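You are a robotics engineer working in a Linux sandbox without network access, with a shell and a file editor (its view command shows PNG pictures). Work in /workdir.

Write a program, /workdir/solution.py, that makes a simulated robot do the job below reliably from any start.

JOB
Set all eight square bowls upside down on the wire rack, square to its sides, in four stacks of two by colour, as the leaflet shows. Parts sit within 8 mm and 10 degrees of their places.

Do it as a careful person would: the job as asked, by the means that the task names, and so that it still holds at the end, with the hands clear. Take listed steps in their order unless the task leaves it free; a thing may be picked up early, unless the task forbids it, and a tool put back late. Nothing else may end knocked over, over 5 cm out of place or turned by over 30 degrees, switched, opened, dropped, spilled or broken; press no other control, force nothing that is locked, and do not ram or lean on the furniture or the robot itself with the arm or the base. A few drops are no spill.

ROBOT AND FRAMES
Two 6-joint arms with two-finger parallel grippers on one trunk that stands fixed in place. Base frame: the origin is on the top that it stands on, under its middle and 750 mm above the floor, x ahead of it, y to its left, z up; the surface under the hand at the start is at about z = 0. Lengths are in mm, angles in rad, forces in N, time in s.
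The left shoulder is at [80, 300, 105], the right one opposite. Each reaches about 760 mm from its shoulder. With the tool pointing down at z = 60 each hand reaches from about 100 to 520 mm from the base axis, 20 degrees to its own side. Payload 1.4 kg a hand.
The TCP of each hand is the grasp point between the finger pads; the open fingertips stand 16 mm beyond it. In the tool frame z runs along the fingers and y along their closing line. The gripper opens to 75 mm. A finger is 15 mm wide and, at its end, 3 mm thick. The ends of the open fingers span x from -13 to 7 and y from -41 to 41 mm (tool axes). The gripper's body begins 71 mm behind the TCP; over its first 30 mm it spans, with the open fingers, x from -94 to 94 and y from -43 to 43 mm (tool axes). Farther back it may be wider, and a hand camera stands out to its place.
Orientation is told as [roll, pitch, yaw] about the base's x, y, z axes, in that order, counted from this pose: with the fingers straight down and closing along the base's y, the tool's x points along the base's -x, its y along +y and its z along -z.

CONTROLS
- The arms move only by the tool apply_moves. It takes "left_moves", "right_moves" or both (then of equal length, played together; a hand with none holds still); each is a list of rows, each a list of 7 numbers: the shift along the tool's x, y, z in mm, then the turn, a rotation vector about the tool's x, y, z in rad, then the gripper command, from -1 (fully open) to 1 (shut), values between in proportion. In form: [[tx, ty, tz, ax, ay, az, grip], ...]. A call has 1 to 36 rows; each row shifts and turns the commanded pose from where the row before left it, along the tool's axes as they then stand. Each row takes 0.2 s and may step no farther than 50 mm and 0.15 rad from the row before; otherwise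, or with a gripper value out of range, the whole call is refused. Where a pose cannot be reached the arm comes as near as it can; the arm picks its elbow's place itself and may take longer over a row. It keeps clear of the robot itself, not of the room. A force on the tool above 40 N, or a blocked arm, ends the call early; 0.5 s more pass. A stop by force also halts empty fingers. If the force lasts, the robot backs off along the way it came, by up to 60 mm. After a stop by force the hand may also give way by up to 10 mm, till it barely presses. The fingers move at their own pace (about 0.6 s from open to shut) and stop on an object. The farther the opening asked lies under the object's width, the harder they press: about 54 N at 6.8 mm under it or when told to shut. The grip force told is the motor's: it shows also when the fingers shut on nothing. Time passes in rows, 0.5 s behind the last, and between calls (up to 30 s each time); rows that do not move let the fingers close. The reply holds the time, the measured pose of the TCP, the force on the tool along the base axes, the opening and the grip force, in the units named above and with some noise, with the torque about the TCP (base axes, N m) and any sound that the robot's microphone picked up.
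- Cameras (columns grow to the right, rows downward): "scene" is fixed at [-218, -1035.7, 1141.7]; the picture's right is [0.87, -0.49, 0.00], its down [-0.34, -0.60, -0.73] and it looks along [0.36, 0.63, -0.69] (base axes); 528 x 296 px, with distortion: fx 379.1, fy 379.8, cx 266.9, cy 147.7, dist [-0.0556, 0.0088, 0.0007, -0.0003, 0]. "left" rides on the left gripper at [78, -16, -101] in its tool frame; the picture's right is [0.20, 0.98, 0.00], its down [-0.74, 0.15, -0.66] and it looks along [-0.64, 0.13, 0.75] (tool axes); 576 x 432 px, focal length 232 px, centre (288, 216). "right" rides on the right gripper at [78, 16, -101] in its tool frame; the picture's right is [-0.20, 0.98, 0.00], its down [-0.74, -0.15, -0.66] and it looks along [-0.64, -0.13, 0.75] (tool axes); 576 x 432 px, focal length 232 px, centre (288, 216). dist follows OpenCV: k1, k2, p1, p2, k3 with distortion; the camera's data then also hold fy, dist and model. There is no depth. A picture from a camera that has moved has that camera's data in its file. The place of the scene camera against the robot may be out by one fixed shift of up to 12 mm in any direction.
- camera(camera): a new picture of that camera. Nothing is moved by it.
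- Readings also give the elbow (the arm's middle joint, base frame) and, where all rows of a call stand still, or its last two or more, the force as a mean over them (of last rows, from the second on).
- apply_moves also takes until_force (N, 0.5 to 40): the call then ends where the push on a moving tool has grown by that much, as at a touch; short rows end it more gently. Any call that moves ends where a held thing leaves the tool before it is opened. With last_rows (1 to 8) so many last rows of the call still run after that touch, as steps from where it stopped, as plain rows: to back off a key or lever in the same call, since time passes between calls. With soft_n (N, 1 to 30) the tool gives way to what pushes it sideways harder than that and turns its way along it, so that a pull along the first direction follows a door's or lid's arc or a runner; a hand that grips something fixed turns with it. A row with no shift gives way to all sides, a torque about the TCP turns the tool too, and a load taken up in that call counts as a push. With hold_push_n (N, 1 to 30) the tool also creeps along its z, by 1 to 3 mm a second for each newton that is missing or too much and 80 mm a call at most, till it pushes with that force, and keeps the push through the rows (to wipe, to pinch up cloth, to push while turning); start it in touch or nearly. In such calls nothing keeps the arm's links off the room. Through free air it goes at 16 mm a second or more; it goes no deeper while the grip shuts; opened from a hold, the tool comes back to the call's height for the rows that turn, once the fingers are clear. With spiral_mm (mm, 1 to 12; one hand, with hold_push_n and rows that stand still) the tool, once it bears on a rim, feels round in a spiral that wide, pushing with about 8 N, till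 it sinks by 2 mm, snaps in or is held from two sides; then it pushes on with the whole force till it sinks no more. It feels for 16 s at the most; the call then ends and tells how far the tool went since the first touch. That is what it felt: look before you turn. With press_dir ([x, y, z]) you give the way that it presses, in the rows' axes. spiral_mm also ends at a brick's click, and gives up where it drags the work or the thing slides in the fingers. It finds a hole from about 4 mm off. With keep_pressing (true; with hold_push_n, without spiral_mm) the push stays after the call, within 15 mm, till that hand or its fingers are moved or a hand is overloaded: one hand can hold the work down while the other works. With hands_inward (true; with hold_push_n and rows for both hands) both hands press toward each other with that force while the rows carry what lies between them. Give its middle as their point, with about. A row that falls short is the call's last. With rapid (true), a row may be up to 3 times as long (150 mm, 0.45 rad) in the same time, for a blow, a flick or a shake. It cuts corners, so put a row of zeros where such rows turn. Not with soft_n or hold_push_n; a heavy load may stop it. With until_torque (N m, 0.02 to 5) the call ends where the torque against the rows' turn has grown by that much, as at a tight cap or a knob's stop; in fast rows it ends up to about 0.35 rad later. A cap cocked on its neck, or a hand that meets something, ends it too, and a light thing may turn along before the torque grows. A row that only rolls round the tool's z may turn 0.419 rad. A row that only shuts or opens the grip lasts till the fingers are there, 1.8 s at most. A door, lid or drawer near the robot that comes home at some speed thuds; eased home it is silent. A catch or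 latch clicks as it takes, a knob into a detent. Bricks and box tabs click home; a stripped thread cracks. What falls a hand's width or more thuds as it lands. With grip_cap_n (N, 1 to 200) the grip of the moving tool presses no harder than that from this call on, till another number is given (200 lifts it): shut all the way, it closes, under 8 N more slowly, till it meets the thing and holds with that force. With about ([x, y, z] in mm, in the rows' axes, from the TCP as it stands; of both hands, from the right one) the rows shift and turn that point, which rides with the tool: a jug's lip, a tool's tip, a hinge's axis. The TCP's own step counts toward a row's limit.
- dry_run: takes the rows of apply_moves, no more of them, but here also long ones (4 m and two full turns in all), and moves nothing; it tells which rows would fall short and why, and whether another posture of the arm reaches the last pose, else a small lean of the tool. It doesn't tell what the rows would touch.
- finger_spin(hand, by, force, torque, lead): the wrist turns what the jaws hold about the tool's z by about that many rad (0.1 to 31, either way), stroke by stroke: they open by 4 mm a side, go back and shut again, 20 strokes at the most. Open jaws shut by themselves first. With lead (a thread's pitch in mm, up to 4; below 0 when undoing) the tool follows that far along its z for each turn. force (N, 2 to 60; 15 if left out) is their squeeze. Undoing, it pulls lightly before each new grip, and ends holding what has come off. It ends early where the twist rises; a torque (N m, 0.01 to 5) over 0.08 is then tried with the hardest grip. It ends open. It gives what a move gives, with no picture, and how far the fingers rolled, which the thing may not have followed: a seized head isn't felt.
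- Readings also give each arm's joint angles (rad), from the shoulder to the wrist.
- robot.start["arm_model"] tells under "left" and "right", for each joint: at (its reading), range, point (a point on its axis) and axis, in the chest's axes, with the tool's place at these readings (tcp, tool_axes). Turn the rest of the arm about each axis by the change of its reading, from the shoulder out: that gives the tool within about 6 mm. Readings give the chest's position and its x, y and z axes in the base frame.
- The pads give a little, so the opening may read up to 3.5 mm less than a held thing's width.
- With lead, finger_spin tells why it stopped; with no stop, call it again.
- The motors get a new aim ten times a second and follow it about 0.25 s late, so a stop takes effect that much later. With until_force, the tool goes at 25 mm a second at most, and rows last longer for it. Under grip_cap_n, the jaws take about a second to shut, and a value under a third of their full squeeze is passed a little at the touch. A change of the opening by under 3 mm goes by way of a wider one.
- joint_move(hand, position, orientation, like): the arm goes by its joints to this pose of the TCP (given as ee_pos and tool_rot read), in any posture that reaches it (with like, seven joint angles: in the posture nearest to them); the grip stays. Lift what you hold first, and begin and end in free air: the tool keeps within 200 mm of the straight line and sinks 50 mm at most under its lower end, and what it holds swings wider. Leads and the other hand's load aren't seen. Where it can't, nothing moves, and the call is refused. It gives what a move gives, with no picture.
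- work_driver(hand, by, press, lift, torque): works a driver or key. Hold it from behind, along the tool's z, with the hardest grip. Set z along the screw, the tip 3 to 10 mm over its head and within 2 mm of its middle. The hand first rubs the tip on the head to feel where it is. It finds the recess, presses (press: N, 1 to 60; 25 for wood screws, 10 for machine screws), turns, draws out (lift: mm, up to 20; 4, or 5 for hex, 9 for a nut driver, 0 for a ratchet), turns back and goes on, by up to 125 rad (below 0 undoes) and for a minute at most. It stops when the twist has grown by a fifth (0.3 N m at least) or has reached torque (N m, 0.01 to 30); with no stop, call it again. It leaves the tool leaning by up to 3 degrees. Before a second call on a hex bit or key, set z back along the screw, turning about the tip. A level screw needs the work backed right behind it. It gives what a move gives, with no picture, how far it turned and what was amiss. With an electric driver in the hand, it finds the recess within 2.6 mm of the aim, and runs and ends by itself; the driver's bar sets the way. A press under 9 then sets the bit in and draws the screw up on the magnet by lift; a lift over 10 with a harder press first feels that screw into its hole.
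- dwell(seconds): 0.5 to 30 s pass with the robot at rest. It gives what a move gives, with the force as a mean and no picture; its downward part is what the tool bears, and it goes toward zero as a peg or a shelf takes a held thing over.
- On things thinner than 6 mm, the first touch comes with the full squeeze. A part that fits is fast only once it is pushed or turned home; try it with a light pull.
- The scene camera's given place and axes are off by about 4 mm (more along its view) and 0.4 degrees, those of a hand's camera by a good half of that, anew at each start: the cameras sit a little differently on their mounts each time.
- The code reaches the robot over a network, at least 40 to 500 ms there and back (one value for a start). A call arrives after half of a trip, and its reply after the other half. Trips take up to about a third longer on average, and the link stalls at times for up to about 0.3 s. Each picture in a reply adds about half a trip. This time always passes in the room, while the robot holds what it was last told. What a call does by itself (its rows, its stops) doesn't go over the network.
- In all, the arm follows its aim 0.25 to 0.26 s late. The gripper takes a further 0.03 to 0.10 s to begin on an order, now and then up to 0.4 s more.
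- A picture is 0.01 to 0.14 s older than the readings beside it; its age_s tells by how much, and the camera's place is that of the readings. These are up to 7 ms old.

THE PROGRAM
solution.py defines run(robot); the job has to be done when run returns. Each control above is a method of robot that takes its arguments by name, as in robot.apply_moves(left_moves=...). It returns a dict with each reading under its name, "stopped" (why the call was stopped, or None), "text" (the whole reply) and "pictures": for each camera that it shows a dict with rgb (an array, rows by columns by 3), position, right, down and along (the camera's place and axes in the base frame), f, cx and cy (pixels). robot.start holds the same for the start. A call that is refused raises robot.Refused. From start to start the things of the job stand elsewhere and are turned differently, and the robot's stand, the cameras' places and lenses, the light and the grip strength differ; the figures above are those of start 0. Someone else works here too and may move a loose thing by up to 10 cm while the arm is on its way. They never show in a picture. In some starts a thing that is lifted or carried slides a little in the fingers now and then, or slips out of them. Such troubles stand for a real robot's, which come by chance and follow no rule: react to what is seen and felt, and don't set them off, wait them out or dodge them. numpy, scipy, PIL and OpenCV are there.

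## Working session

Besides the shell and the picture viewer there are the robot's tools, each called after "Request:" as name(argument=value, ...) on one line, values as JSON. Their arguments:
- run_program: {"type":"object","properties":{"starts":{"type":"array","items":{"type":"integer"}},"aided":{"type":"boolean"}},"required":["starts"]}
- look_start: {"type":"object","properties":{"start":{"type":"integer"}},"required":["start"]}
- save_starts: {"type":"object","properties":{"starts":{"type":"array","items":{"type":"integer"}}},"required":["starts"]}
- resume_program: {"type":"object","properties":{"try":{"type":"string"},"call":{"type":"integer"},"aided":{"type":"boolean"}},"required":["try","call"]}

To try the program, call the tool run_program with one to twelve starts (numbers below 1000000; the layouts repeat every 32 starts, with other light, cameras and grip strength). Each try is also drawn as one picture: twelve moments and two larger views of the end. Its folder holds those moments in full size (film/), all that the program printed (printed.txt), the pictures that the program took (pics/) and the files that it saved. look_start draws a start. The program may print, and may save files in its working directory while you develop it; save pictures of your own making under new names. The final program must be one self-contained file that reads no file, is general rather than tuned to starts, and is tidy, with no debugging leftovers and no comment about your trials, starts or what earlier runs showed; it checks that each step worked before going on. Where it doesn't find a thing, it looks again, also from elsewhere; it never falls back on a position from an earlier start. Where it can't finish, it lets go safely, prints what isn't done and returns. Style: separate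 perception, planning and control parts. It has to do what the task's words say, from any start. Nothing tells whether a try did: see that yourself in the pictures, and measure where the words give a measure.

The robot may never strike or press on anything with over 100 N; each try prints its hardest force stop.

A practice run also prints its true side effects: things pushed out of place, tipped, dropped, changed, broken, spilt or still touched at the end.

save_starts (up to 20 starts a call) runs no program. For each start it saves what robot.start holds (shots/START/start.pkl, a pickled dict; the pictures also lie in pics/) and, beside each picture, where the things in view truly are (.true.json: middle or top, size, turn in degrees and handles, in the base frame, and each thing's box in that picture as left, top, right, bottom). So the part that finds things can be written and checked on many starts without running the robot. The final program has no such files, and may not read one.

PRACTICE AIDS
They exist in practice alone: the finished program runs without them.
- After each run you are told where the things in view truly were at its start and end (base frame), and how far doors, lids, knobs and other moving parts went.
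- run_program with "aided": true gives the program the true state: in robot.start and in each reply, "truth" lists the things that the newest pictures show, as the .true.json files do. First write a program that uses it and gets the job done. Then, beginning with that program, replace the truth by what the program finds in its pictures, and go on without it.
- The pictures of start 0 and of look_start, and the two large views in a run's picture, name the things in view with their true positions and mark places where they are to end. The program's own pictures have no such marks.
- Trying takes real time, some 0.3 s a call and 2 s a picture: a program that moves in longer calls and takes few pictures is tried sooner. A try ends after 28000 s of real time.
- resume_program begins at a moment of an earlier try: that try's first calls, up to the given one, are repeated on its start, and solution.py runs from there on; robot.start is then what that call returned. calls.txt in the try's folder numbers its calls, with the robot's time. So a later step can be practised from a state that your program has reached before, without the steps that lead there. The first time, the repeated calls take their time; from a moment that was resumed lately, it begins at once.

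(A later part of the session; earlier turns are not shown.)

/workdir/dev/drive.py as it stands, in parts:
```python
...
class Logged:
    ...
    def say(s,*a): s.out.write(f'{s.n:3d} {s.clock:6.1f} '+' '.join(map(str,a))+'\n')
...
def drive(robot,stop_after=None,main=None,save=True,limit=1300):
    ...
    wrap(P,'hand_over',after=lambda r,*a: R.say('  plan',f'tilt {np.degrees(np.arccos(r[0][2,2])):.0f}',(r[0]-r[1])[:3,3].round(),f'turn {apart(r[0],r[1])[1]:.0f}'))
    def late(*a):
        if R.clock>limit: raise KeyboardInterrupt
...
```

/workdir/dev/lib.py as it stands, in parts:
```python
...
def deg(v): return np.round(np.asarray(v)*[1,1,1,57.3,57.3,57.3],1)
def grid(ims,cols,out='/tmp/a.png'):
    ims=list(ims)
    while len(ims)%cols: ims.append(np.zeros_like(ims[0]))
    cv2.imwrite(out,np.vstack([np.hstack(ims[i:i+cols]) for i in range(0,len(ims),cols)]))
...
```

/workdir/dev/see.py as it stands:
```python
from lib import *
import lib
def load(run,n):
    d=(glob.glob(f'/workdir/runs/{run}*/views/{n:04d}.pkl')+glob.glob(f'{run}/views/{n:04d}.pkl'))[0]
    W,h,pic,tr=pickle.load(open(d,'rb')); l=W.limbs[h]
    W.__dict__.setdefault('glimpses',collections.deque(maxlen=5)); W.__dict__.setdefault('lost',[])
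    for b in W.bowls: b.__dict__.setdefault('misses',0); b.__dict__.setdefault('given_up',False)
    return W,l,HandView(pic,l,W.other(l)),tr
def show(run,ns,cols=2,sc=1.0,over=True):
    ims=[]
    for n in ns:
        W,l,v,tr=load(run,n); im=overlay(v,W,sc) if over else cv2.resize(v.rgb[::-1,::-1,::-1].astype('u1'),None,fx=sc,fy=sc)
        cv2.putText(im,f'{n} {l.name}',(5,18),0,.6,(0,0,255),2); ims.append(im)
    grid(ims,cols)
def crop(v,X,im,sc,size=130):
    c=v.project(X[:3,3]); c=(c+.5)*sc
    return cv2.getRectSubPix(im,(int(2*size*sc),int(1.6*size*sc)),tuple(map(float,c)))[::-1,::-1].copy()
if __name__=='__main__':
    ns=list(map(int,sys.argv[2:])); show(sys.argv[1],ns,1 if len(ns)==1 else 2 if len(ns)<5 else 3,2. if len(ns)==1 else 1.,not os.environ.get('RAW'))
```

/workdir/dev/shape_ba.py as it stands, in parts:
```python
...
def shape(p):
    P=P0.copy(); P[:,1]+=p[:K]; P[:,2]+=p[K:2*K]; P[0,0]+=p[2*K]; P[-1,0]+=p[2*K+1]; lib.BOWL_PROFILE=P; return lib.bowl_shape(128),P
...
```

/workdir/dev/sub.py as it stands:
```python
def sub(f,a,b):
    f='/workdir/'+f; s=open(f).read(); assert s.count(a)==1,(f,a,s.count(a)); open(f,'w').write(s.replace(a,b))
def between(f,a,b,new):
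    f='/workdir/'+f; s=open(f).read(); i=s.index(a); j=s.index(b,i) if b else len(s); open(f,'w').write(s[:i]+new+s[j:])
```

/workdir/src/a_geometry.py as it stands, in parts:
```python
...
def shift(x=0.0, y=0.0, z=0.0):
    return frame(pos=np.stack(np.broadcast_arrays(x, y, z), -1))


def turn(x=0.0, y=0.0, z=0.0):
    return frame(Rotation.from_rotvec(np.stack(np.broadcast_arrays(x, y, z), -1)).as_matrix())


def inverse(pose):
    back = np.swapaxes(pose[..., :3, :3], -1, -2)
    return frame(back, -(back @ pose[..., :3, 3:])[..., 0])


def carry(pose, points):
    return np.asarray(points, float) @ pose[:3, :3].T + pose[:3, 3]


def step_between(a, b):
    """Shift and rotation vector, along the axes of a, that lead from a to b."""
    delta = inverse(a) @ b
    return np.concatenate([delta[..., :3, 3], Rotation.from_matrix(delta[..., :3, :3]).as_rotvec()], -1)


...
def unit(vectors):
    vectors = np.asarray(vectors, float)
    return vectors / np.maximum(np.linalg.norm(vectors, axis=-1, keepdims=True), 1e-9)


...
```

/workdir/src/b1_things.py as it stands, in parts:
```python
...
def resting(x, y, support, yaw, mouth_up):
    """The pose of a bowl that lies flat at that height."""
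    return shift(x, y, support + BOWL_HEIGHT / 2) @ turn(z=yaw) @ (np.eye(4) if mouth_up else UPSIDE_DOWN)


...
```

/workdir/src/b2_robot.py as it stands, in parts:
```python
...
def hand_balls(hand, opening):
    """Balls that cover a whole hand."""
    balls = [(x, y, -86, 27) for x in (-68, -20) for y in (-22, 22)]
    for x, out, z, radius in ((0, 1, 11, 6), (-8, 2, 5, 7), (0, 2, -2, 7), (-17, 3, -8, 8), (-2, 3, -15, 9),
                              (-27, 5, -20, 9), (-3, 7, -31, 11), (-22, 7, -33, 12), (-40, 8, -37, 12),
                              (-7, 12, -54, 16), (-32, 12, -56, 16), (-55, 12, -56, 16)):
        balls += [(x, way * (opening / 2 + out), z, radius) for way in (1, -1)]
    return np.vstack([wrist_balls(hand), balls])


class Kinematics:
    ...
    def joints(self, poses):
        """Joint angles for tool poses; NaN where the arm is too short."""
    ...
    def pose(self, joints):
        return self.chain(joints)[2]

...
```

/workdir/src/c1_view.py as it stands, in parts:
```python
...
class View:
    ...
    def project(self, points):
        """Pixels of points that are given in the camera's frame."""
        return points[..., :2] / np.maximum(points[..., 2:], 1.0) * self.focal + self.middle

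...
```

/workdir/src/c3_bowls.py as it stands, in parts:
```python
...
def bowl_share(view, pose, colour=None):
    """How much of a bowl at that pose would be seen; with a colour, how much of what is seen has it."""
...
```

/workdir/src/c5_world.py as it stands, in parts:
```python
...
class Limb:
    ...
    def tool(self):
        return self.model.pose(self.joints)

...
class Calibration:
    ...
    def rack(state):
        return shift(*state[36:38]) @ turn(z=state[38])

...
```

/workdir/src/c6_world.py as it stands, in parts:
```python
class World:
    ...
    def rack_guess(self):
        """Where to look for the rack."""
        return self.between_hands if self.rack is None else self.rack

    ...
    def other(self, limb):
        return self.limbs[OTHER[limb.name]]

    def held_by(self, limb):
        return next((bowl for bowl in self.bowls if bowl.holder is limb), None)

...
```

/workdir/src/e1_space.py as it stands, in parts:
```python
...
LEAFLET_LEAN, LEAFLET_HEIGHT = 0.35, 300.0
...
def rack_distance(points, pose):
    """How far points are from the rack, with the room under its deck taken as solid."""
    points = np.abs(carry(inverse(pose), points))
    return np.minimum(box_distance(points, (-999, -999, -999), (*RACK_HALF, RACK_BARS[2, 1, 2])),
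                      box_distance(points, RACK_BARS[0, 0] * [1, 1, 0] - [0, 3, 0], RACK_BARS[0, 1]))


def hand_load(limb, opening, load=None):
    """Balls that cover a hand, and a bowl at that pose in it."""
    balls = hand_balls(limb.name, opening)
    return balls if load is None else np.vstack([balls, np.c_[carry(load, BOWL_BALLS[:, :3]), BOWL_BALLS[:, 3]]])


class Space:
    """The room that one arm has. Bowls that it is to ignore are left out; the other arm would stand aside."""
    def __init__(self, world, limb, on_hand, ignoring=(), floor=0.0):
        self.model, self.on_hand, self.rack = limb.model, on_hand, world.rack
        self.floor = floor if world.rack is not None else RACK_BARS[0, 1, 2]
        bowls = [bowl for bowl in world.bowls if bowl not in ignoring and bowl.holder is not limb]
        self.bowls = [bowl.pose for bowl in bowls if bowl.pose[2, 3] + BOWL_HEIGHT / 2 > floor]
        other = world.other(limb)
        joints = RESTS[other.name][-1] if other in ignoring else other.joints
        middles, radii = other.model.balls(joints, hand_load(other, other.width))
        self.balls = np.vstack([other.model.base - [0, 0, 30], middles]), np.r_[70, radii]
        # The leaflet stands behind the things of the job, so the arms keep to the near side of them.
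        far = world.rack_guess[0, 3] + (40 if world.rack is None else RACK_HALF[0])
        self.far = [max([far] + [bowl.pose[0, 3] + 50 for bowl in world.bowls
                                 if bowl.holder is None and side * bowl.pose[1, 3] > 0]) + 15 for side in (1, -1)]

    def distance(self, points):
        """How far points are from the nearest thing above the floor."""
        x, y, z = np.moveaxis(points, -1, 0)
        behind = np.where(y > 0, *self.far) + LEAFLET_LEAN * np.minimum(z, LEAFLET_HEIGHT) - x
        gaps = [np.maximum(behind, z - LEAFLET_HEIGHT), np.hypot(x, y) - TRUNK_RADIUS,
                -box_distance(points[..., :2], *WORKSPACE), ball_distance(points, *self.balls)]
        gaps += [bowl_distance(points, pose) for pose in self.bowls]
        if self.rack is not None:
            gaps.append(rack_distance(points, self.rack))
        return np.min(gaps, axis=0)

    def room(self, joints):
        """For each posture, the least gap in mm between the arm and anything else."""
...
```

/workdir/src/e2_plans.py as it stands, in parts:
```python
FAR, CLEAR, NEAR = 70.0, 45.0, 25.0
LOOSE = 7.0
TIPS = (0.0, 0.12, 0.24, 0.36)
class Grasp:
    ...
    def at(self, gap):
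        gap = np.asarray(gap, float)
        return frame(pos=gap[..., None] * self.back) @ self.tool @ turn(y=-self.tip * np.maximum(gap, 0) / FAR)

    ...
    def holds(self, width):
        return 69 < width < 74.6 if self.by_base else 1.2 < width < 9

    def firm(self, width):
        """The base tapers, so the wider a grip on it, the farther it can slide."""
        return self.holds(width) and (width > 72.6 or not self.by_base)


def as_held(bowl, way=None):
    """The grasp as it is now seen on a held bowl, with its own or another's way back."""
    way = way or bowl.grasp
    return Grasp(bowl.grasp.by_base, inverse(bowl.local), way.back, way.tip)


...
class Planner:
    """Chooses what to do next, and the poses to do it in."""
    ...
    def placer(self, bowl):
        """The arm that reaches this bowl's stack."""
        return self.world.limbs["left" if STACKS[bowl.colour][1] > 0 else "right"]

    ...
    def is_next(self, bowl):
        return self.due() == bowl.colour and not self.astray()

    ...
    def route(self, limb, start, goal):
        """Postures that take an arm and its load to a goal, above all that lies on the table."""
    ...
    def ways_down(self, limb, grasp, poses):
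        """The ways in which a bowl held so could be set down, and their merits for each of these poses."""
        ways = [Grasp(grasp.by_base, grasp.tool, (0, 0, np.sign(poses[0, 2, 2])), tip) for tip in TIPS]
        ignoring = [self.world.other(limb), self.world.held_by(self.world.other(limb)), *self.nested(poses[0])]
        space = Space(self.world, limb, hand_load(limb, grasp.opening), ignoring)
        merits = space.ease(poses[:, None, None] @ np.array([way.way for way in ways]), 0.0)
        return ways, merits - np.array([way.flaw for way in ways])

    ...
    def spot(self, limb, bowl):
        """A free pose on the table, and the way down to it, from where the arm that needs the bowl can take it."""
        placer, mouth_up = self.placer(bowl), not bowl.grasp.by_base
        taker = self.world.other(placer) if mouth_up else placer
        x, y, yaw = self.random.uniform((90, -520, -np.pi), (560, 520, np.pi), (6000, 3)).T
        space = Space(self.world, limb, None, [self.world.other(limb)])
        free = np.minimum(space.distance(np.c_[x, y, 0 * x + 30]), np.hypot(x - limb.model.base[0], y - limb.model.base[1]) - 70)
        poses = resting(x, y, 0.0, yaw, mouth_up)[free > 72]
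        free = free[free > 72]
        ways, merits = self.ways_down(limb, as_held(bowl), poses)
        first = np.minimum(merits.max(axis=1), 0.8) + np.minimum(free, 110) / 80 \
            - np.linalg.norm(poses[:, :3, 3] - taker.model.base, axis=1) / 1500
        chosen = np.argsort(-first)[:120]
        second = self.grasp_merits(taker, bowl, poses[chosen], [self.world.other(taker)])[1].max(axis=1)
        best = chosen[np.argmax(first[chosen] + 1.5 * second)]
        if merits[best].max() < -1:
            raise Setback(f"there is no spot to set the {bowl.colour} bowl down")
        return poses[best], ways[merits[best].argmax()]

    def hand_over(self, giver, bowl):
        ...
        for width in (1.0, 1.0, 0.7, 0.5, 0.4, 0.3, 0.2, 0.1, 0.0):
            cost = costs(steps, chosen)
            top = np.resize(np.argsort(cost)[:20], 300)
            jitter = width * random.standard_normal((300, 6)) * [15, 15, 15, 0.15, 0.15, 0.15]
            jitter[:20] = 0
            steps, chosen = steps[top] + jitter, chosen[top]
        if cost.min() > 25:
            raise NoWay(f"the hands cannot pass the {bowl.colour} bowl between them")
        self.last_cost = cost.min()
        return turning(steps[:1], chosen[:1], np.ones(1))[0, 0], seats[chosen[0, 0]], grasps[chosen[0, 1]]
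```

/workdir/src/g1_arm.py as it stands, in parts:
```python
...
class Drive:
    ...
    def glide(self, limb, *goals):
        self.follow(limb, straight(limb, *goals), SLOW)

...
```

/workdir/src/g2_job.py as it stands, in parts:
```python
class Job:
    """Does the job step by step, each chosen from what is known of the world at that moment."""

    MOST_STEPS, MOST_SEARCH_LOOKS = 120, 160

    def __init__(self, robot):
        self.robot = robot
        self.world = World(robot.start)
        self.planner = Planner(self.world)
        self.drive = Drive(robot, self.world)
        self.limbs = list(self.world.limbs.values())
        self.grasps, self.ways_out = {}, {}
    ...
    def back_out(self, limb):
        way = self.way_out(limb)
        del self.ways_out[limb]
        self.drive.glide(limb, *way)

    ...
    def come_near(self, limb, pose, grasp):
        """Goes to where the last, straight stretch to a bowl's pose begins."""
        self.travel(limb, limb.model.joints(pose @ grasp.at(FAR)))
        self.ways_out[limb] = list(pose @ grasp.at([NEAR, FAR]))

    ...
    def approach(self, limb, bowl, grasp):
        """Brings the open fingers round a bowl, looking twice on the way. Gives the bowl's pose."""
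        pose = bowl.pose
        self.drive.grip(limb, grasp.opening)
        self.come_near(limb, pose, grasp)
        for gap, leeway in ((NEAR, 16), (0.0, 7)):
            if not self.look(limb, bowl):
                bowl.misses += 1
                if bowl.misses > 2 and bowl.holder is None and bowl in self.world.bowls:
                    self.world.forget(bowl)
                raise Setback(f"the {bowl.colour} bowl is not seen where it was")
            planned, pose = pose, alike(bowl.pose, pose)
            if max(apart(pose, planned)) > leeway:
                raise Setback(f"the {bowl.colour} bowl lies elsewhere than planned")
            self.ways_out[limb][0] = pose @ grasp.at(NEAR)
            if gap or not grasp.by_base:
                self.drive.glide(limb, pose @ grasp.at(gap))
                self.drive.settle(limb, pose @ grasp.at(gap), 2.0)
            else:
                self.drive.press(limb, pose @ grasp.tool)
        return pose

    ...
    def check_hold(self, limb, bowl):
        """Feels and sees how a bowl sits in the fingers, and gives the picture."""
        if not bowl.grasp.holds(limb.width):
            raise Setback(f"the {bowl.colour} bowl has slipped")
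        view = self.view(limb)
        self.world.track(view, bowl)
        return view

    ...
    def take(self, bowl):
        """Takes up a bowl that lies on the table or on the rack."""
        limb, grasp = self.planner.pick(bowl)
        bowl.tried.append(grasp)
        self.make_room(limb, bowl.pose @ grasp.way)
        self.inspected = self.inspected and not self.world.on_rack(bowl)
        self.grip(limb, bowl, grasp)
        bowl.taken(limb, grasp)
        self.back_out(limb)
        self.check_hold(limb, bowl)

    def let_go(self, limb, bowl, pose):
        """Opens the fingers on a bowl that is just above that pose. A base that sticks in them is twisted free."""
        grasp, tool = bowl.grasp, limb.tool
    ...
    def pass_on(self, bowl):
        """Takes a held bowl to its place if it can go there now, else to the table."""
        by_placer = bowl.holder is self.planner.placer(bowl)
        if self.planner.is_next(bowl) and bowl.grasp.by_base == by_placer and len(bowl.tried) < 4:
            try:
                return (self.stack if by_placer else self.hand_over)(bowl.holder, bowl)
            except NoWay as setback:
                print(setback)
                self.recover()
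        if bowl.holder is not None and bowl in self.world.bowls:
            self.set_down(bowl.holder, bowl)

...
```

View /tmp/a.png

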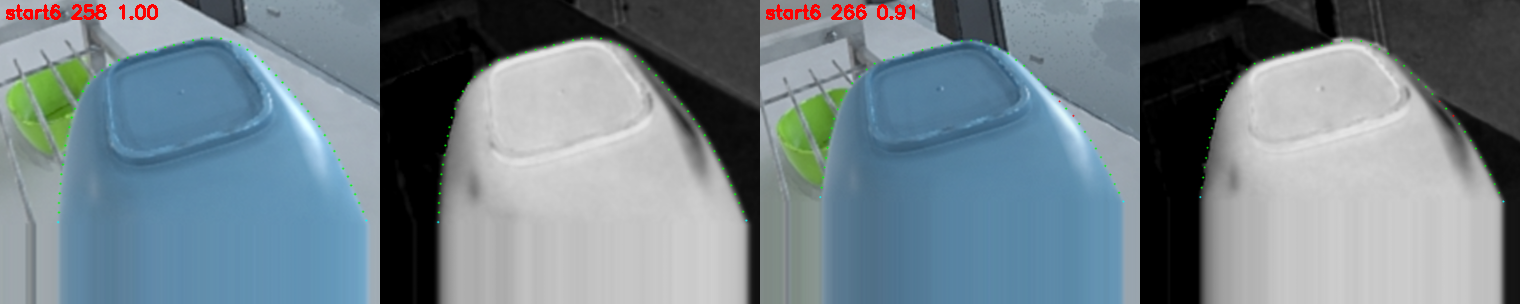

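```bash
cd /workdir/dev; python - <<'X'
from see import *
W,l,v,tr=load('029_start6',258)
for g in BASE_GRASPS[:4]+WALL_GRASPS[:6]:
    o=[]
    for gap in (FAR,CLEAR,NEAR):
        v.hidden=v.own_hand.copy()
        o.append(round(bowl_share(v,inverse(g.at(gap)@l.mount)),2))
    print(g.by_base,g.tip,round(g.flaw,2),o)
W,l,v,tr=load('029_start3',135); P=Planner(W); b=W.held_by(W.limbs['left']); l=b.holder
print(deg(step_between(b.grasp.held,inverse(b.local))))
for z in (0,5,10,15):
    balls=hand_load(l,36); tool=resting(300,300,z,0,True)@inverse(b.local); print(z,(carry(tool,balls[:,:3])[:,2]-balls[:,3]).min().round(1))
X
cd ..; for s in 3 4 6; do grep -B3 "not seen where" runs/022_start$s/trace.txt | cut -c1-150 | head -12; done; grep -h refused runs/022*/trace.txt | cut -c1-300
```

```text
True 0.0 0.0 [np.float64(0.66), np.float64(0.94), np.float64(1.0)]
True 0.12 0.06 [np.float64(0.51), np.float64(0.88), np.float64(1.0)]
True 0.24 0.12 [np.float64(0.39), np.float64(0.81), np.float64(1.0)]
True 0.36 0.18 [np.float64(0.28), np.float64(0.78), np.float64(1.0)]
False 0.0 0.15 [np.float64(0.99), np.float64(0.95), np.float64(0.91)]
False 0.0 0.0 [np.float64(1.0), np.float64(1.0), np.float64(0.98)]
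False 0.0 0.0 [np.float64(1.0), np.float64(1.0), np.float64(1.0)]
False 0.0 0.28 [np.float64(0.97), np.float64(0.95), np.float64(0.92)]
False 0.0 0.13 [np.float64(1.0), np.float64(0.99), np.float64(0.98)]
False 0.0 0.13 [np.float64(0.68), np.float64(0.91), np.float64(1.0)]
[13.1 -2.9 12.8  5.3 12.8 -2.7]
0 0.8
5 5.8
10 10.8
15 15.8
152  271.9   trk right blue True m 0.99 s 0.60 n1 est [-111.9 -502.2   21.2] tilt 1 err [ 2.1 -1.2 -0.8] ttilt 0 0.0
152  271.9 == take pink
155  279.0   trk left green None m 0.73 s 0.62 n14 est [-161.8 -290.4   22.4] tilt 0 err [ 0.2 -0.4  0.4] ttilt 0 0.0
155  279.0 PRINT the pink bowl is not seen where it was
111  222.9   settle left 1 [2.2 0.7] [1.4 0.2] [1.6, 2.3, 1.2]
112  222.9   trk left green False m 0.01 s 0.69 n8 est [113.7 309.4  23.4] tilt 0 err [ 60.7 -47.6   1.4] ttilt 0 0.0
112  222.9   new left green m 1.00 s 0.58 est [ 52.  358.7  23.7] tilt 1 err [-1.   1.7  1.7] ttilt 0 0.0
112  222.9 PRINT the green bowl is not seen where it was
--
163  309.5   trk left blue True m 0.95 s 0.79 n1 est [ 49.5 -52.7 170.7] tilt 179 err [-0.5  1.3 -0.3] ttilt 180 149.4
163  309.5 == take green
165  315.5   grip right 75.0 75.1 0.0 [0.7, 0.7, 0.3] 1.6s
167  320.4 PRINT the green bowl is not seen where it was
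294  495.9   settle right 0 [0.9 0.6] [0.9 0.6] [-1.1, -0.6, 2.7]
295  495.9   trk right pink False m 0.01 s 0.93 n8 est [-192.4    4.4   24.7] tilt 1 err [-78.4  16.4   2.7] ttilt 0 0.0
295  495.9   trk right yellow True m 1.00 s 0.74 n1 est [-111.4  252.4   24.8] tilt 1 err [-3.4  2.4  2.8] ttilt 0 0.0
295  495.9 PRINT the pink bowl is not seen where it was
--
346  576.6   trk right pink True m 0.96 s 0.78 n1 est [-114.9  -13.1   22.5] tilt 0 err [-0.9 -1.1  0.5] ttilt 0 0.0
346  576.6 == take pink
348  582.2   grip left 75.0 75.1 0.0 [4.0, -2.2, 5.3] 0.8s
350  586.6 PRINT the pink bowl is not seen where it was
--
535  910.4   new right green m 1.00 s 1.00 est [-212.9 -148.7   22.9] tilt 0 err [-0.9 -0.7  0.9] ttilt 0 0.0
535  910.4 == take blue
260  431.3 PRINT a move was refused: it found no way there; nothing moved
```

```bash
cd /workdir; grep -E " rack | hover |==" runs/029_start7/trace.txt | awk '$1>=305 && $1<=340' | cut -c1-130; echo; grep -E " rack | hover " runs/022_start4/trace.txt | sed -E 's/\[[^]]*\] \[/[/' | awk '{x=$(NF-2); gsub(/\[/,"",x); if (NR==1|| (x-p)^2>4) print; p=x}' | cut -c1-100 | head -20
```

```text
310  465.6 == lower left pink  
311  465.6   hover left True 0.115 seen 0.20 [-0.6  0.1  0.8  0.1  0.4 -0.2] [385.96 -43.19  -0.01]
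317  471.9 == inspect
319  474.5   rack right True 0.151 seen 0.56 [ 0.2  0.8 -0.   0.2  0.2  0.1] [385.92 -43.04  -0.01]
321  477.8   rack left True 0.120 seen 0.69 [-1.5 -0.1 -0.4 -0.2  0.4  0.1] [386.09 -43.04  -0.01]
321  477.8 == take green
332  494.4 == hand_over left green
334  502.0   hover left False 0.032 seen 0.18 [0. 0. 0. 0. 0. 0.] [386.09 -43.04  -0.01]
336  507.4   rack right True 0.129 seen 0.51 [-2.9  2.4  1.1  0.7  1.1 -0.3] [374.11 -49.11   0.04]
336  507.4 PRINT what is on the rack has shifted
336  507.4 == recover
336  507.4 == hand_over left green
339  515.7   hover left True 0.085 seen 0.24 [-0.1 -0.3  0.4 -0.1 -0.3  0.1] [373.47 -48.65   0.04]

  6   12.2   rack left True 0.141 seen 0.93 [387.71  55.2   -0.  ]
  8   22.6   rack left True 0.147 seen 0.84 [390.74  54.56  -0.02]
356  675.2 PRINT what is on the rack has shifted
364  691.2   rack left True 0.099 seen 0.47 [389.45  58.02  -0.01]
413  780.7   rack right True 0.102 seen 0.33 [406.51  52.13   0.  ]
413  780.7 PRINT what is on the rack has shifted
417  789.6   hover left True 0.132 seen 0.15 [408.34  51.7    0.  ]
```

```bash
cd /workdir; awk '$1>=321 && $1<=336' runs/029_start7/trace.txt | cut -c1-170; python - <<'X'
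import json
for l in open('runs/029_start7/moves.jsonl'):
    m=json.loads(l)
    if 321<=m['n']<=336: print(m['n'],m['t'],m['hand'],m['rows'],[round(x,2) for x in m['q']],m['force'])
X
echo; awk '$1>=396 && $1<=413' runs/022_start4/trace.txt | cut -c1-170
```

```text
321  477.8   rack left True 0.120 seen 0.69 [-1.5 -0.1 -0.4 -0.2  0.4  0.1] [386.09 -43.04  -0.01]
321  477.8   trk left pink True m 0.97 s 1.00 n1 est [ 47.3  62.9 173. ] tilt 179 err [-2.7 -0.1  2. ] ttilt 180 None
321  477.8   trk left blue True m 0.94 s 1.00 n1 est [ 48.4 -53.7 171.9] tilt 180 err [-0.6  0.3  0.9] ttilt 180 149.4
321  477.8   trk left yellow True m 1.00 s 0.73 n1 est [-83.4 246.7  22.4] tilt 0 err [-3.4  2.7  0.4] ttilt 0 0.0
321  477.8 == take green
323  483.1   grip left 36.0 35.8 0.0 [2.1, -1.1, 3.4] 1.0s other 35.9
325  488.0   trk left green True m 0.97 s 0.62 n1 est [187.4 258.3  21.3] tilt 1 err [-0.6  5.3 -0.7] ttilt 0 0.0
327  490.4   settle left 1 [5.4 0.8] [0.8 0.5] [0.3, 1.2, 3.5]
328  490.4   trk left green True m 0.84 s 0.89 n8 est [188.6 255.5  20.4] tilt 1 err [ 0.6  2.5 -1.6] ttilt 0 0.0
329  491.7   settle left 0 [1.1 0.4] [1.1 0.4] [-4.7, 0.8, 1.6]
330  492.7   grip left 0.0 2.4 53.2 [0.9, 1.1, 2.8] 1.0s other 35.9
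332  494.4   trk left green True m 0.93 s 0.88 n1 est [179.7 278.3  77.1] tilt 4 err [-0.3  4.3  1.1] ttilt 3 ('inhand', [-0.4, -0.2, 3.7, 3.6, -1.1, 2.6], 'w', 2.4)
332  494.4 == hand_over left green
332  494.4   plan tilt 126 [-3. -3. 48.] turn 68
334  502.0   trk left green True m 0.99 s 0.88 n1 est [-55.7 -57.4 273.5] tilt 125 err [-10.   -7.7   1.5] ttilt 125 ('inhand', [-1.5, -0.5, 3.7, 2.9, 3.0, 2.5], 'w', 2.3
334  502.0   hover left False 0.032 seen 0.18 [0. 0. 0. 0. 0. 0.] [386.09 -43.04  -0.01]
336  507.4   rack right True 0.129 seen 0.51 [-2.9  2.4  1.1  0.7  1.1 -0.3] [374.11 -49.11   0.04]
336  507.4   trk right blue True m 0.97 s 0.92 n1 est [ 49.  -54.1 171.6] tilt 180 err [-0.3 -0.4  0.6] ttilt 180 149.4
336  507.4 PRINT what is on the rack has shifted
336  507.4 == recover
336  507.4 == hand_over left green
336  507.4   plan tilt 127 [ 1.  6. 50.] turn 70
322 482.1 right 16 [-0.0, -0.35, 1.5, 1.19, 0.0, 0.01] [-1.0, -2.8, -1.8]
324 488.0 left 20 [-0.0, 0.38, 1.31, 0.78, -0.03, -0.46] [-1.1, -1.8, 0.8]
326 489.6 left 5 [-0.02, 0.46, 1.35, 0.67, -0.01, -0.48] [-0.2, 1.0, 2.7]
327 490.4 left 1 [-0.02, 0.47, 1.36, 0.67, -0.01, -0.5] [0.3, 1.2, 3.5]
329 491.7 left 3 [-0.05, 0.5, 1.42, 0.56, 0.02, -0.5] [-4.7, 0.8, 1.6]
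331 494.4 left 6 [-0.0, 0.44, 1.27, 0.8, -0.02, -0.46] [1.2, -0.6, -3.9]
333 502.0 left 28 [-0.86, -0.14, 2.19, -0.64, -0.6, 1.86] [0.3, 0.5, 2.4]
335 507.4 right 22 [-0.31, -0.05, 1.68, 1.56, 1.17, 1.05] [2.5, -0.1, 1.8]

397  756.0   trk left green True m 1.00 s 0.60 n8 est [-177.7  -74.    25.8] tilt 0 err [-0.7 -2.   3.8] ttilt 0 0.0
401  761.1   settle left 3 [15.9  3.1] [13.3  3. ] [-1.4, -0.4, 12.0]
402  761.1   trk left green True m 1.00 s 0.69 n1 est [-179.5  -73.4   24.1] tilt 1 err [12.6 -9.7  2.1] ttilt 0 0.0
406  766.1   settle left 3 [23.4  4.5] [1.9 0.4] [2.5, -3.8, 0.9]
407  767.3   grip left 0.0 2.3 59.3 [1.2, -3.2, 0.7] 1.2s
409  769.5   trk left green True m 0.98 s 0.88 n1 est [-176.3  -54.6   95.3] tilt 8 err [ 18.5 -11.    4.3] ttilt 8 ('inhand', [1.5, -0.2, 2.4, 2.5, -0.3, 1.9], 'w', 2.3)
409  769.5 == hand_over left green
409  769.5   plan tilt 133 [  6. -12.  84.] turn 55
411  775.9   trk left green True m 0.99 s 0.87 n1 est [-41.9 -67.4 310.4] tilt 132 err [23.1 -6.5  1.4] ttilt 133 ('inhand', [1.1, -0.6, 1.8, 1.7, 0.0, 1.9], 'w', 2.3)
411  775.9   hover left False 0.062 seen 0.19 [0. 0. 0. 0. 0. 0.] [389.86  58.41  -0.01]
413  780.7   rack right True 0.102 seen 0.33 [ 0.9 -0.9 -1.5 -0.1 -0.3  0.1] [406.51  52.13   0.  ]
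413  780.7   trk right green True m 0.99 s 1.00 n1 est [-49.1 -56.2 172.3] tilt 180 err [ 0.9 -1.   1.3] ttilt 180 149.4
413  780.7   trk right blue True m 0.90 s 0.86 n1 est [ 48.6 -54.3 180.9] tilt 180 err [ 0.5 -0.5 -0.1] ttilt 180 159.4
413  780.7   trk right yellow True m 1.00 s 0.39 n1 est [-49.9  62.  171.4] tilt 180 err [0.  0.1 0.4] ttilt 180 149.4
413  780.7   trk right pink True m 0.94 s 0.66 n1 est [ 47.9  62.9 180.8] tilt 180 err [ 0.8 -0.3 -0.2] ttilt 180 159.4
413  780.7 PRINT what is on the rack has shifted
413  780.7 == recover
```

```bash
cd /workdir/dev; python - <<'X'
from see import *
for run,n in (('022_start4',402),('022_start4',397)):
    W,l,v,tr=load(run,n); m,r=l.model.balls(l.joints,hand_load(l,l.width)); d=rack_distance(m,W.rack)-r
    k=np.argsort(d)[:4]; print(l.name,l.joints.round(2),[(int(i),d[i].round(1),carry(inverse(W.rack),m[i]).round().tolist(),r[i]) for i in k])
    print(l.tool.round(2)); print([t['centre'] for t in tr if 'rack' in t['name']])
W,l,v,tr=load('029_start7',332); P=Planner(W); b=W.held_by(l)
goal=np.array([-0.86,-0.14,2.19,-0.64,-0.6,1.86])
for i in range(4):
    path=P.route(l,l.joints,goal); S=Space(W,l,hand_load(l,l.width,b.local),floor=49); m,r=l.model.balls(path,S.on_hand); d=rack_distance(m,W.rack)-r
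    k=np.unravel_index(d.argmin(),d.shape); print(S.room(path).min().round(1),d.min().round(1),k,carry(inverse(W.rack),m[k]).round())
X
python see.py 022_start4 397 402
```

```text
left [-0.98 -0.24  2.15  0.55  0.18 -0.69] [(43, np.float64(2.7), [-124.0, 14.0, 140.0], np.float64(16.0)), (18, np.float64(5.4), [-131.0, 19.0, 173.0], np.float64(27.0)), (37, np.float64(11.2), [-129.0, 3.0, 119.0], np.float64(12.0)), (31, np.float64(17.6), [-132.0, -6.0, 99.0], np.float64(9.0))]
[[ -0.81   0.36   0.47 236.98]
 [  0.12   0.88  -0.46  28.45]
 [ -0.58  -0.31  -0.75  75.75]
 [  0.     0.     0.     1.  ]]
[[399.0, 57.0, 86.0]]
left [-1.05 -0.35  2.06  0.77  0.3  -0.64] [(37, np.float64(27.2), [-144.0, 17.0, 161.0], np.float64(12.0)), (43, np.float64(31.2), [-141.0, 25.0, 184.0], np.float64(16.0)), (31, np.float64(31.3), [-146.0, 10.0, 140.0], np.float64(9.0)), (27, np.float64(34.2), [-148.0, 5.0, 125.0], np.float64(8.0))]
[[ -0.75   0.41   0.52 225.11]
 [  0.2    0.89  -0.41  46.84]
 [ -0.63  -0.2   -0.75 112.94]
 [  0.     0.     0.     1.  ]]
[[385.0, 62.0, 86.0]]
-91.0 29.2 (np.int64(2), np.int64(12)) [ 57. 209. 196.]
-91.0 68.4 (np.int64(27), np.int64(9)) [-143.  127.  263.]
-91.0 68.1 (np.int64(1), np.int64(12)) [ 47. 253. 186.]
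-91.0 44.0 (np.int64(1), np.int64(12)) [ 56. 225. 197.]
```

View /tmp/a.png

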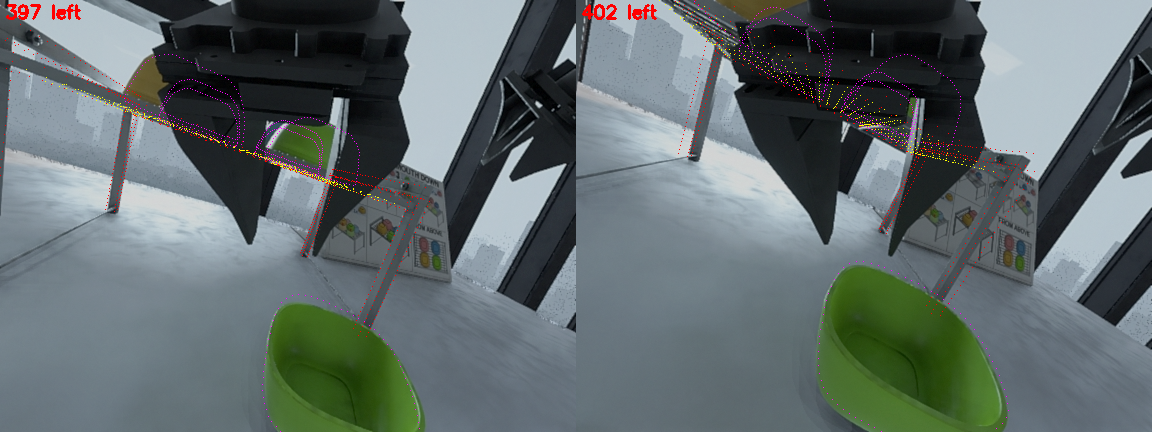

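```bash
cd /workdir/dev; python - <<'X'
from see import *
W,l,v,tr=load('022_start4',402)
rk=[t for t in tr if 'rack' in t['name']][0]; print(rk['centre'],rk['yaw'],W.rack[:2,3],np.degrees(np.arctan2(W.rack[1,0],W.rack[0,0])))
W0,_,_,tr0=load('022_start4',397); r0=[t for t in tr0 if 'rack' in t['name']][0]
T=lambda r: shift(*r['centre'][:2])@turn(z=np.radians(r['yaw']+90))
new=W.rack@inverse(T(r0))@T(rk)
pts=np.array([(-104,y,z) for y in range(-40,90,15) for z in (152,)],float)
print(carry(inverse(l.tool)@new,pts).round())
X
python - <<'X'
import cv2,glob
from see import *
ims=[]
for run,n in (('029_start6',253),('029_start6',255),('029_start7',319),('029_start7',336)):
    W,l,v,tr=load(run,n); o=W.other(l); im=cv2.resize(v.rgb[...,::-1].astype('u1'),None,fx=2,fy=2,interpolation=cv2.INTER_CUBIC)
    c=v.project(v.own(carry(o.tool,(-30,0,-70)))); print(c.round(),np.linalg.norm(v.own(o.tool[:3,3])).round())
X
ls /workdir/runs/029_start7/film | head -3; python -c "
import cv2; print(cv2.imread('/workdir/runs/029_start7/film.png').shape)"
```

```text
[399.0, 57.0, 86.0] -89.0 [389.859  58.414] -0.8315914654325244
[[-97. -15. -21.]
 [-95.  -2. -28.]
 [-93.  11. -35.]
 [-91.  24. -42.]
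 [-89.  38. -48.]
 [-87.  51. -55.]
 [-86.  64. -62.]
 [-84.  77. -69.]
 [-82.  90. -76.]]
[ 293. -186.] 294.0
[ 562. -263.] 266.0
[349. -63.] 345.0
[ 156. -112.] 193.0
00_0s.png
01_39s.png
02_67s.png
(1000, 1280, 3)
```

```bash
cd /workdir/dev; cat > hands.py <<'X'
from see import *
c=[]
for f in sorted(glob.glob('/workdir/runs/029_start[07]/views/*.pkl')):
    run=f.split('/')[3]; n=int(f[-8:-4]); W,h,pic,tr=pickle.load(open(f,'rb')); l=W.limbs[h]; o=W.other(l)
    cam=l.tool@l.mount; X=inverse(cam)@o.tool; p=carry(X,(-45,0,-70)); px=p[:2]/p[2]*232+[288,216]
    if p[2]>80 and 90<px[0]<486 and 70<px[1]<290: c.append((run,n,unit(carry(inverse(X),(0,0,0))-[-45,0,-70]).round(2),round(p[2]),o.width))
pickle.dump(c,open('/tmp/c.pkl','wb'))
for x in c[::max(len(c)//14,1)]: print(x)
X
python hands.py
```

```text
('029_start0', 12, array([ 0.01,  0.98, -0.2 ]), 377, 75.2)
('029_start0', 21, array([ 0.18, -0.97, -0.15]), 513, 74.9)
('029_start0', 41, array([-0.26,  0.88,  0.39]), 339, 75.2)
('029_start0', 63, array([-0.24,  0.89,  0.38]), 338, 75.0)
('029_start0', 83, array([-0.22,  0.9 ,  0.38]), 353, 75.3)
('029_start0', 110, array([-0.23,  0.89,  0.39]), 347, 74.9)
('029_start0', 128, array([-0.23,  0.91,  0.34]), 320, 75.1)
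('029_start0', 166, array([-0.05, -0.97,  0.26]), 428, 35.7)
('029_start0', 189, array([-0.07, -0.97,  0.25]), 409, 74.4)
('029_start0', 191, array([-0.07, -0.97,  0.24]), 411, 74.4)
('029_start0', 209, array([-0.12, -0.95,  0.28]), 397, 75.0)
('029_start0', 227, array([-0.07, -0.97,  0.25]), 399, 74.7)
('029_start0', 246, array([-0.07, -0.98,  0.19]), 375, 75.1)
('029_start0', 268, array([-0.1 , -0.96,  0.26]), 405, 74.8)
('029_start0', 290, array([-0.08, -0.96,  0.25]), 407, 74.7)
('029_start0', 307, array([-0.07, -0.97,  0.25]), 410, 74.8)
('029_start0', 325, array([-0.06, -0.97,  0.25]), 401, 74.8)
('029_start7', 12, array([ 0.01,  0.98, -0.19]), 379, 74.9)
('029_start7', 49, array([-0.32,  0.88,  0.36]), 332, 74.9)
('029_start7', 70, array([-0.24,  0.91,  0.34]), 332, 75.1)
('029_start7', 88, array([-0.27,  0.89,  0.37]), 323, 75.1)
('029_start7', 106, array([-0.22,  0.92,  0.33]), 348, 74.9)
('029_start7', 124, array([-0.23,  0.91,  0.36]), 333, 75.1)
('029_start7', 339, array([0.08, 0.99, 0.1 ]), 295, 35.9)
('029_start7', 357, array([0.07, 0.99, 0.08]), 293, 75.1)
```

```bash
cd /workdir/dev; cat > hands.py <<'X'
from see import *
c=[]
for f in sorted(glob.glob('/workdir/runs/02[29]_start*/views/*.pkl')):
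    run=f.split('/')[3]; n=int(f[-8:-4]); W,h,pic,tr=pickle.load(open(f,'rb')); l=W.limbs[h]; o=W.other(l)
    cam=l.tool@l.mount; X=inverse(cam)@o.tool; p=carry(X,(-50,0,-75)); px=p[:2]/p[2]*232+[288,216]
    if 80<p[2]<400 and 40<px[0]<536 and 30<px[1]<300: c.append((run,n,unit(carry(inverse(X),(0,0,0))-[-45,0,-70]).round(2),round(p[2]),o.width))
pick=[]
for d in ((0,1,0),(-1,0,0),(0,0,1),(1,0,0),(-.7,0,.7),(0,0,-1)):
    x=max([x for x in c if x[:2] not in [p[:2] for p in pick]],key=lambda x:x[2]@unit(d)-x[3]/1500); pick.append(x); print(x)
ims=[]
for run,n,*_ in pick:
    W,l,v,tr=load(run,n); o=W.other(l); sc=3; X=inverse(v.pose)@o.tool
    im=cv2.resize((255*(v.rgb[...,::-1].clip(0,255)/255)**.55).astype('u1'),None,fx=sc,fy=sc,interpolation=cv2.INTER_CUBIC)
    m=np.zeros(im.shape[:2],'u1')
    for b in hand_balls(o.name,o.width):
        pts=carry(X,b[:3]+b[3]*unit(np.random.randn(300,3))); cv2.fillConvexPoly(m,cv2.convexHull(((v.project(pts)+.5)*sc).astype('i4')),1)
    cv2.drawContours(im,cv2.findContours(m,cv2.RETR_EXTERNAL,cv2.CHAIN_APPROX_NONE)[0],-1,(0,0,255),1)
    Y=X@shift(-20,0,-75); ims.append(cv2.resize(crop(v,Y,im,sc,232*150/Y[2,3]),(500,400)))
grid(ims,3)
X
python hands.py
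```

```text
('029_start7', 334, array([0.02, 1.  , 0.09]), 288, 35.9)
('022_start1', 360, array([-0.66,  0.75,  0.02]), 131, 67.0)
('022_start6', 338, array([0.07, 0.07, 1.  ]), 266, 36.5)
('022_start3', 140, array([ 0.85, -0.01,  0.53]), 187, 2.9)
('022_start6', 119, array([-0.46,  0.53,  0.71]), 227, 35.6)
('022_start4', 103, array([ 0.1 , -0.83, -0.55]), 241, 67.1)
```

View /tmp/a.png

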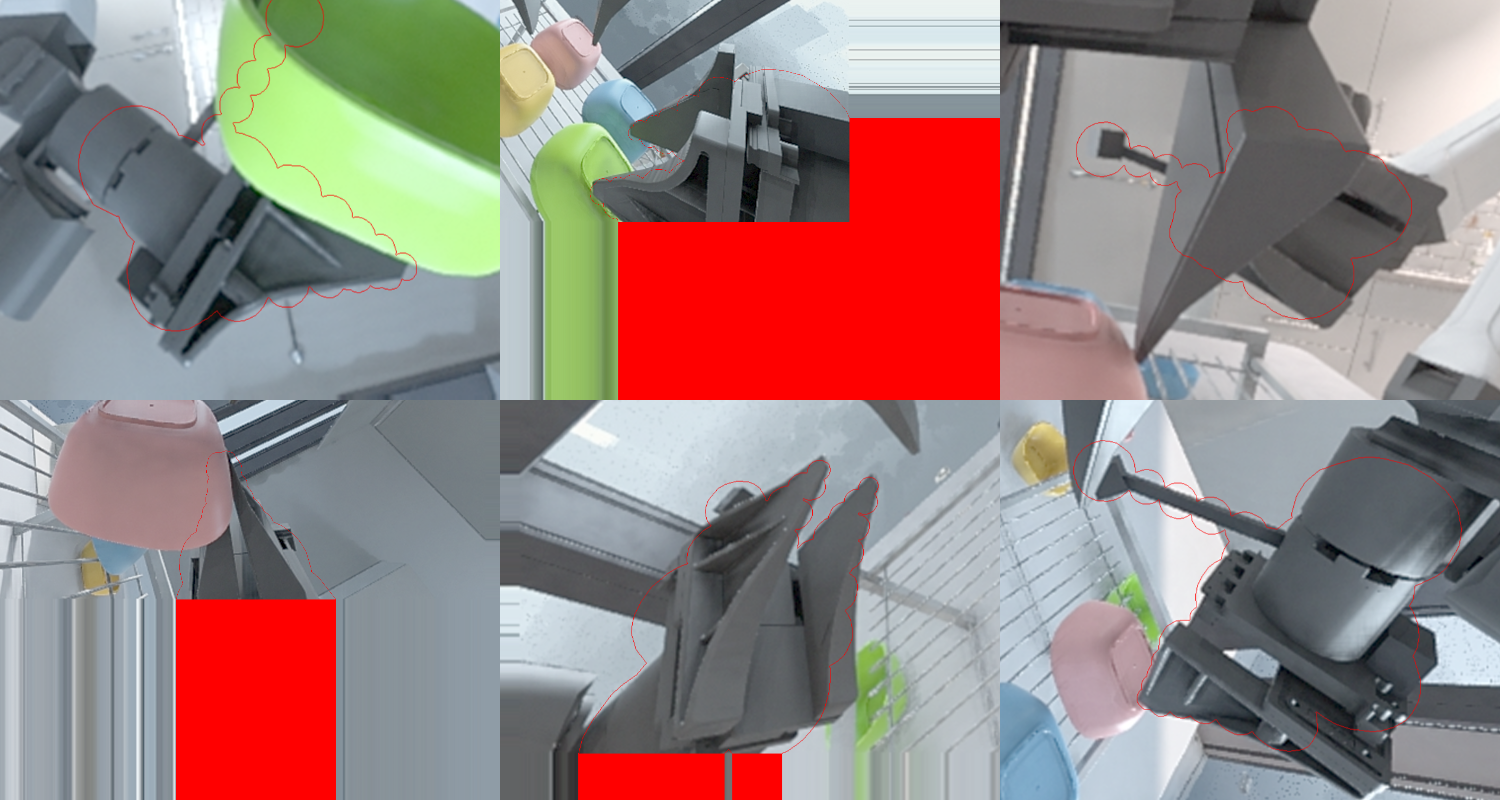

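```bash
cd /workdir/dev; python - <<'X'
from sub import *
sub('src/b2_robot.py','''    balls = [(x, y, -86, 27) for x in (-68, -20) for y in (-22, 22)]
''','''    balls = [(x, y, -86, 27) for x in (-68, -20) for y in (-22, 22)] + [(-80, 0, -108, 22)]
''')
sub('src/b2_robot.py','(-7, 12, -54, 16), (-32, 12, -56, 16), (-55, 12, -56, 16)):','(-7, 12, -54, 16), (-32, 12, -56, 16), (-55, 12, -56, 16), (-80, 10, -64, 19)):')
sub('src/e1_space.py','''        far = world.rack_guess[0, 3] + (40 if world.rack is None else RACK_HALF[0])
        self.far = [max([far] + [bowl.pose[0, 3] + 50 for bowl in world.bowls
                                 if bowl.holder is None and side * bowl.pose[1, 3] > 0]) + 15 for side in (1, -1)]
''','''        far = world.rack_guess[0, 3] + (40 if world.rack is None else RACK_HALF[0])
        things = [bowl.middle + (50, 0, 0) for bowl in world.bowls]
        things += [carry(limb.tool, ball[:3]) + (ball[3], 0, 0) for ball in hand_load(limb, limb.width)[:20:2]]
        self.far = [max([far] + [x - LEAFLET_LEAN * max(z - BOWL_HEIGHT, 0) for x, y, z in things if side * y > 0]) + 15
                    for side in (1, -1)]
''')
X
python - <<'X'
import re
s=open('/workdir/dev/hands.py').read()
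s=s.replace("((0,1,0),(-1,0,0),(0,0,1),(1,0,0),(-.7,0,.7),(0,0,-1))","((0,1,0),(-.7,0,.7),(0,0,-1))")
open('/workdir/dev/hands.py','w').write(s)
X
python hands.py
```

```text
('029_start7', 334, array([0.02, 1.  , 0.09]), 288, 35.9)
('022_start6', 119, array([-0.46,  0.53,  0.71]), 227, 35.6)
('022_start4', 103, array([ 0.1 , -0.83, -0.55]), 241, 67.1)
```

View /tmp/a.png

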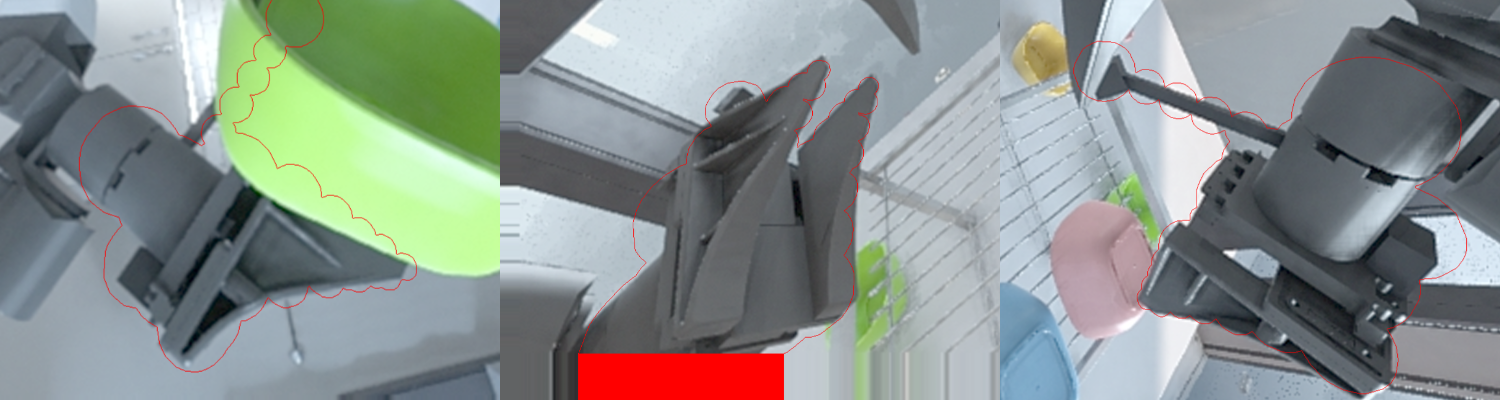

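```bash
cd /workdir/dev; python - <<'X'
from sub import *
between('src/e1_space.py','''        far = world.rack_guess[0, 3]''','''    def distance(self, points):''','''        far = world.rack_guess[0, 3] + (55 if world.rack is None else RACK_HALF[0] + 15)
        middles, radii = self.model.balls(limb.joints, hand_load(limb, limb.width))
        reached = [middles + radii[:, None] * (1, 0, 0)] + [bowl.middle + (65, 0, -22) for bowl in world.bowls]
        x, y, z = np.vstack(reached).T
        self.far = [np.max(x - LEAFLET_LEAN * z, where=side * y > 0, initial=far) for side in (1, -1)]

''')
sub('src/e2_plans.py','LOOSE = 7.0','LOOSE = 6.0')
sub('src/e2_plans.py','''        """The base tapers, so the wider a grip on it, the farther it can slide."""
        return self.holds(width) and (width > 72.6 or not self.by_base)''','''        """The base tapers, so a wide grip on it can slide farther. A wide pinch has slid into the wall's bend."""
        return self.holds(width) and (width > 72.6 if self.by_base else width < 4.5)''')
sub('src/e2_plans.py','''        ways, merits = self.ways_down(limb, as_held(bowl), poses)
''','''        for height in (0, 12, 35):
            ways, merits = self.ways_down(limb, as_held(bowl), shift(z=height) @ poses)
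            if np.sum(merits.max(axis=1) > -1) > 20:
                break
''')
sub('src/e2_plans.py','return poses[best], ways[merits[best].argmax()]','return shift(z=height) @ poses[best], ways[merits[best].argmax()]')
sub('src/e2_plans.py','        self.last_cost = cost.min()\n','')
sub('src/g2_job.py','''        self.come_near(limb, pose, grasp)
        for gap, leeway''','''        self.come_near(limb, pose, grasp)
        if grasp.by_base:
            self.drive.glide(limb, pose @ grasp.at(CLEAR))
        for gap, leeway''')
sub('src/g2_job.py','''        by_placer = bowl.holder is self.planner.placer(bowl)
        if self.planner.is_next(bowl) and bowl.grasp.by_base == by_placer and len(bowl.tried) < 4:''','''        by_placer = bowl.holder is self.planner.placer(bowl)
        fit_to_go = bowl.grasp.by_base if by_placer else not bowl.grasp.by_base and bowl.grasp.firm(bowl.holder.width)
        if self.planner.is_next(bowl) and fit_to_go and len(bowl.tried) < 4:''')
sub('src/g2_job.py','''            self.back_out(limb)

    def attempt''','''            self.back_out(limb)
        for limb in filter(self.world.held_by, self.limbs):
            self.check_hold(limb, self.world.held_by(limb))

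    def attempt''')
sub('src/g2_job.py','MOST_STEPS, MOST_SEARCH_LOOKS = 120, 160','MOST_STEPS, MOST_SEARCH_LOOKS = 200, 160')
sub('dev/drive.py','''    def late(*a):''','''    if not hasattr(lib,'_route'): lib._route=lib.Space.route
    def route(sp,a,b,*r):
        path,lack=lib._route(sp,a,b,*r); rm=sp.room(path)
        if rm.min()<3 or lack>12: R.say('  route',f'ends {rm[0]:.0f} {rm[-1]:.0f} min {rm.min():.0f} at {rm.argmin()} lack {lack:.0f}')
        return path,lack
    lib.Space.route=route
    def late(*a):''')
X
cat sub.py; sed -n 62,72p ../src/e1_space.py; (V=1 TR=1 SEED=0 STEPS=60 timeout 500 python mock.py 0 > /tmp/m0.txt 2>&1; tail -5 /tmp/m0.txt; ls /tmp/*/trace.txt trace.txt 2>/dev/null)
```

```text
def sub(f,a,b):
    f='/workdir/'+f; s=open(f).read(); assert s.count(a)==1,(f,a,s.count(a)); open(f,'w').write(s.replace(a,b))
def between(f,a,b,new):
    f='/workdir/'+f; s=open(f).read(); i=s.index(a); j=s.index(b,i) if b else len(s); open(f,'w').write(s[:i]+new+s[j:])
        bowls = [bowl for bowl in world.bowls if bowl not in ignoring and bowl.holder is not limb]
        self.bowls = [bowl.pose for bowl in bowls if bowl.pose[2, 3] + BOWL_HEIGHT / 2 > floor]
        other = world.other(limb)
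        joints = RESTS[other.name][-1] if other in ignoring else other.joints
        middles, radii = other.model.balls(joints, hand_load(other, other.width))
        self.balls = np.vstack([other.model.base - [0, 0, 30], middles]), np.r_[70, radii]
        # The leaflet stands behind the things of the job, so the arms keep to the near side of them.
        far = world.rack_guess[0, 3] + (55 if world.rack is None else RACK_HALF[0] + 15)
        middles, radii = self.model.balls(limb.joints, hand_load(limb, limb.width))
        reached = [middles + radii[:, None] * (1, 0, 0)] + [bowl.middle + (65, 0, -22) for bowl in world.bowls]
        x, y, z = np.vstack(reached).T
352 not done: the upper blue bowl is not in its place
352 not done: the upper pink bowl is not in its place
352 not done: the upper green bowl is not in its place
352 not done: the upper yellow bowl is not in its place
== 0 [532.5 180. ] robot 512s calls 232 pics 120 cpu 65 least 5.7 ['drop', 'drop']
/tmp/mock0/trace.txt
/tmp/mock3/trace.txt
```

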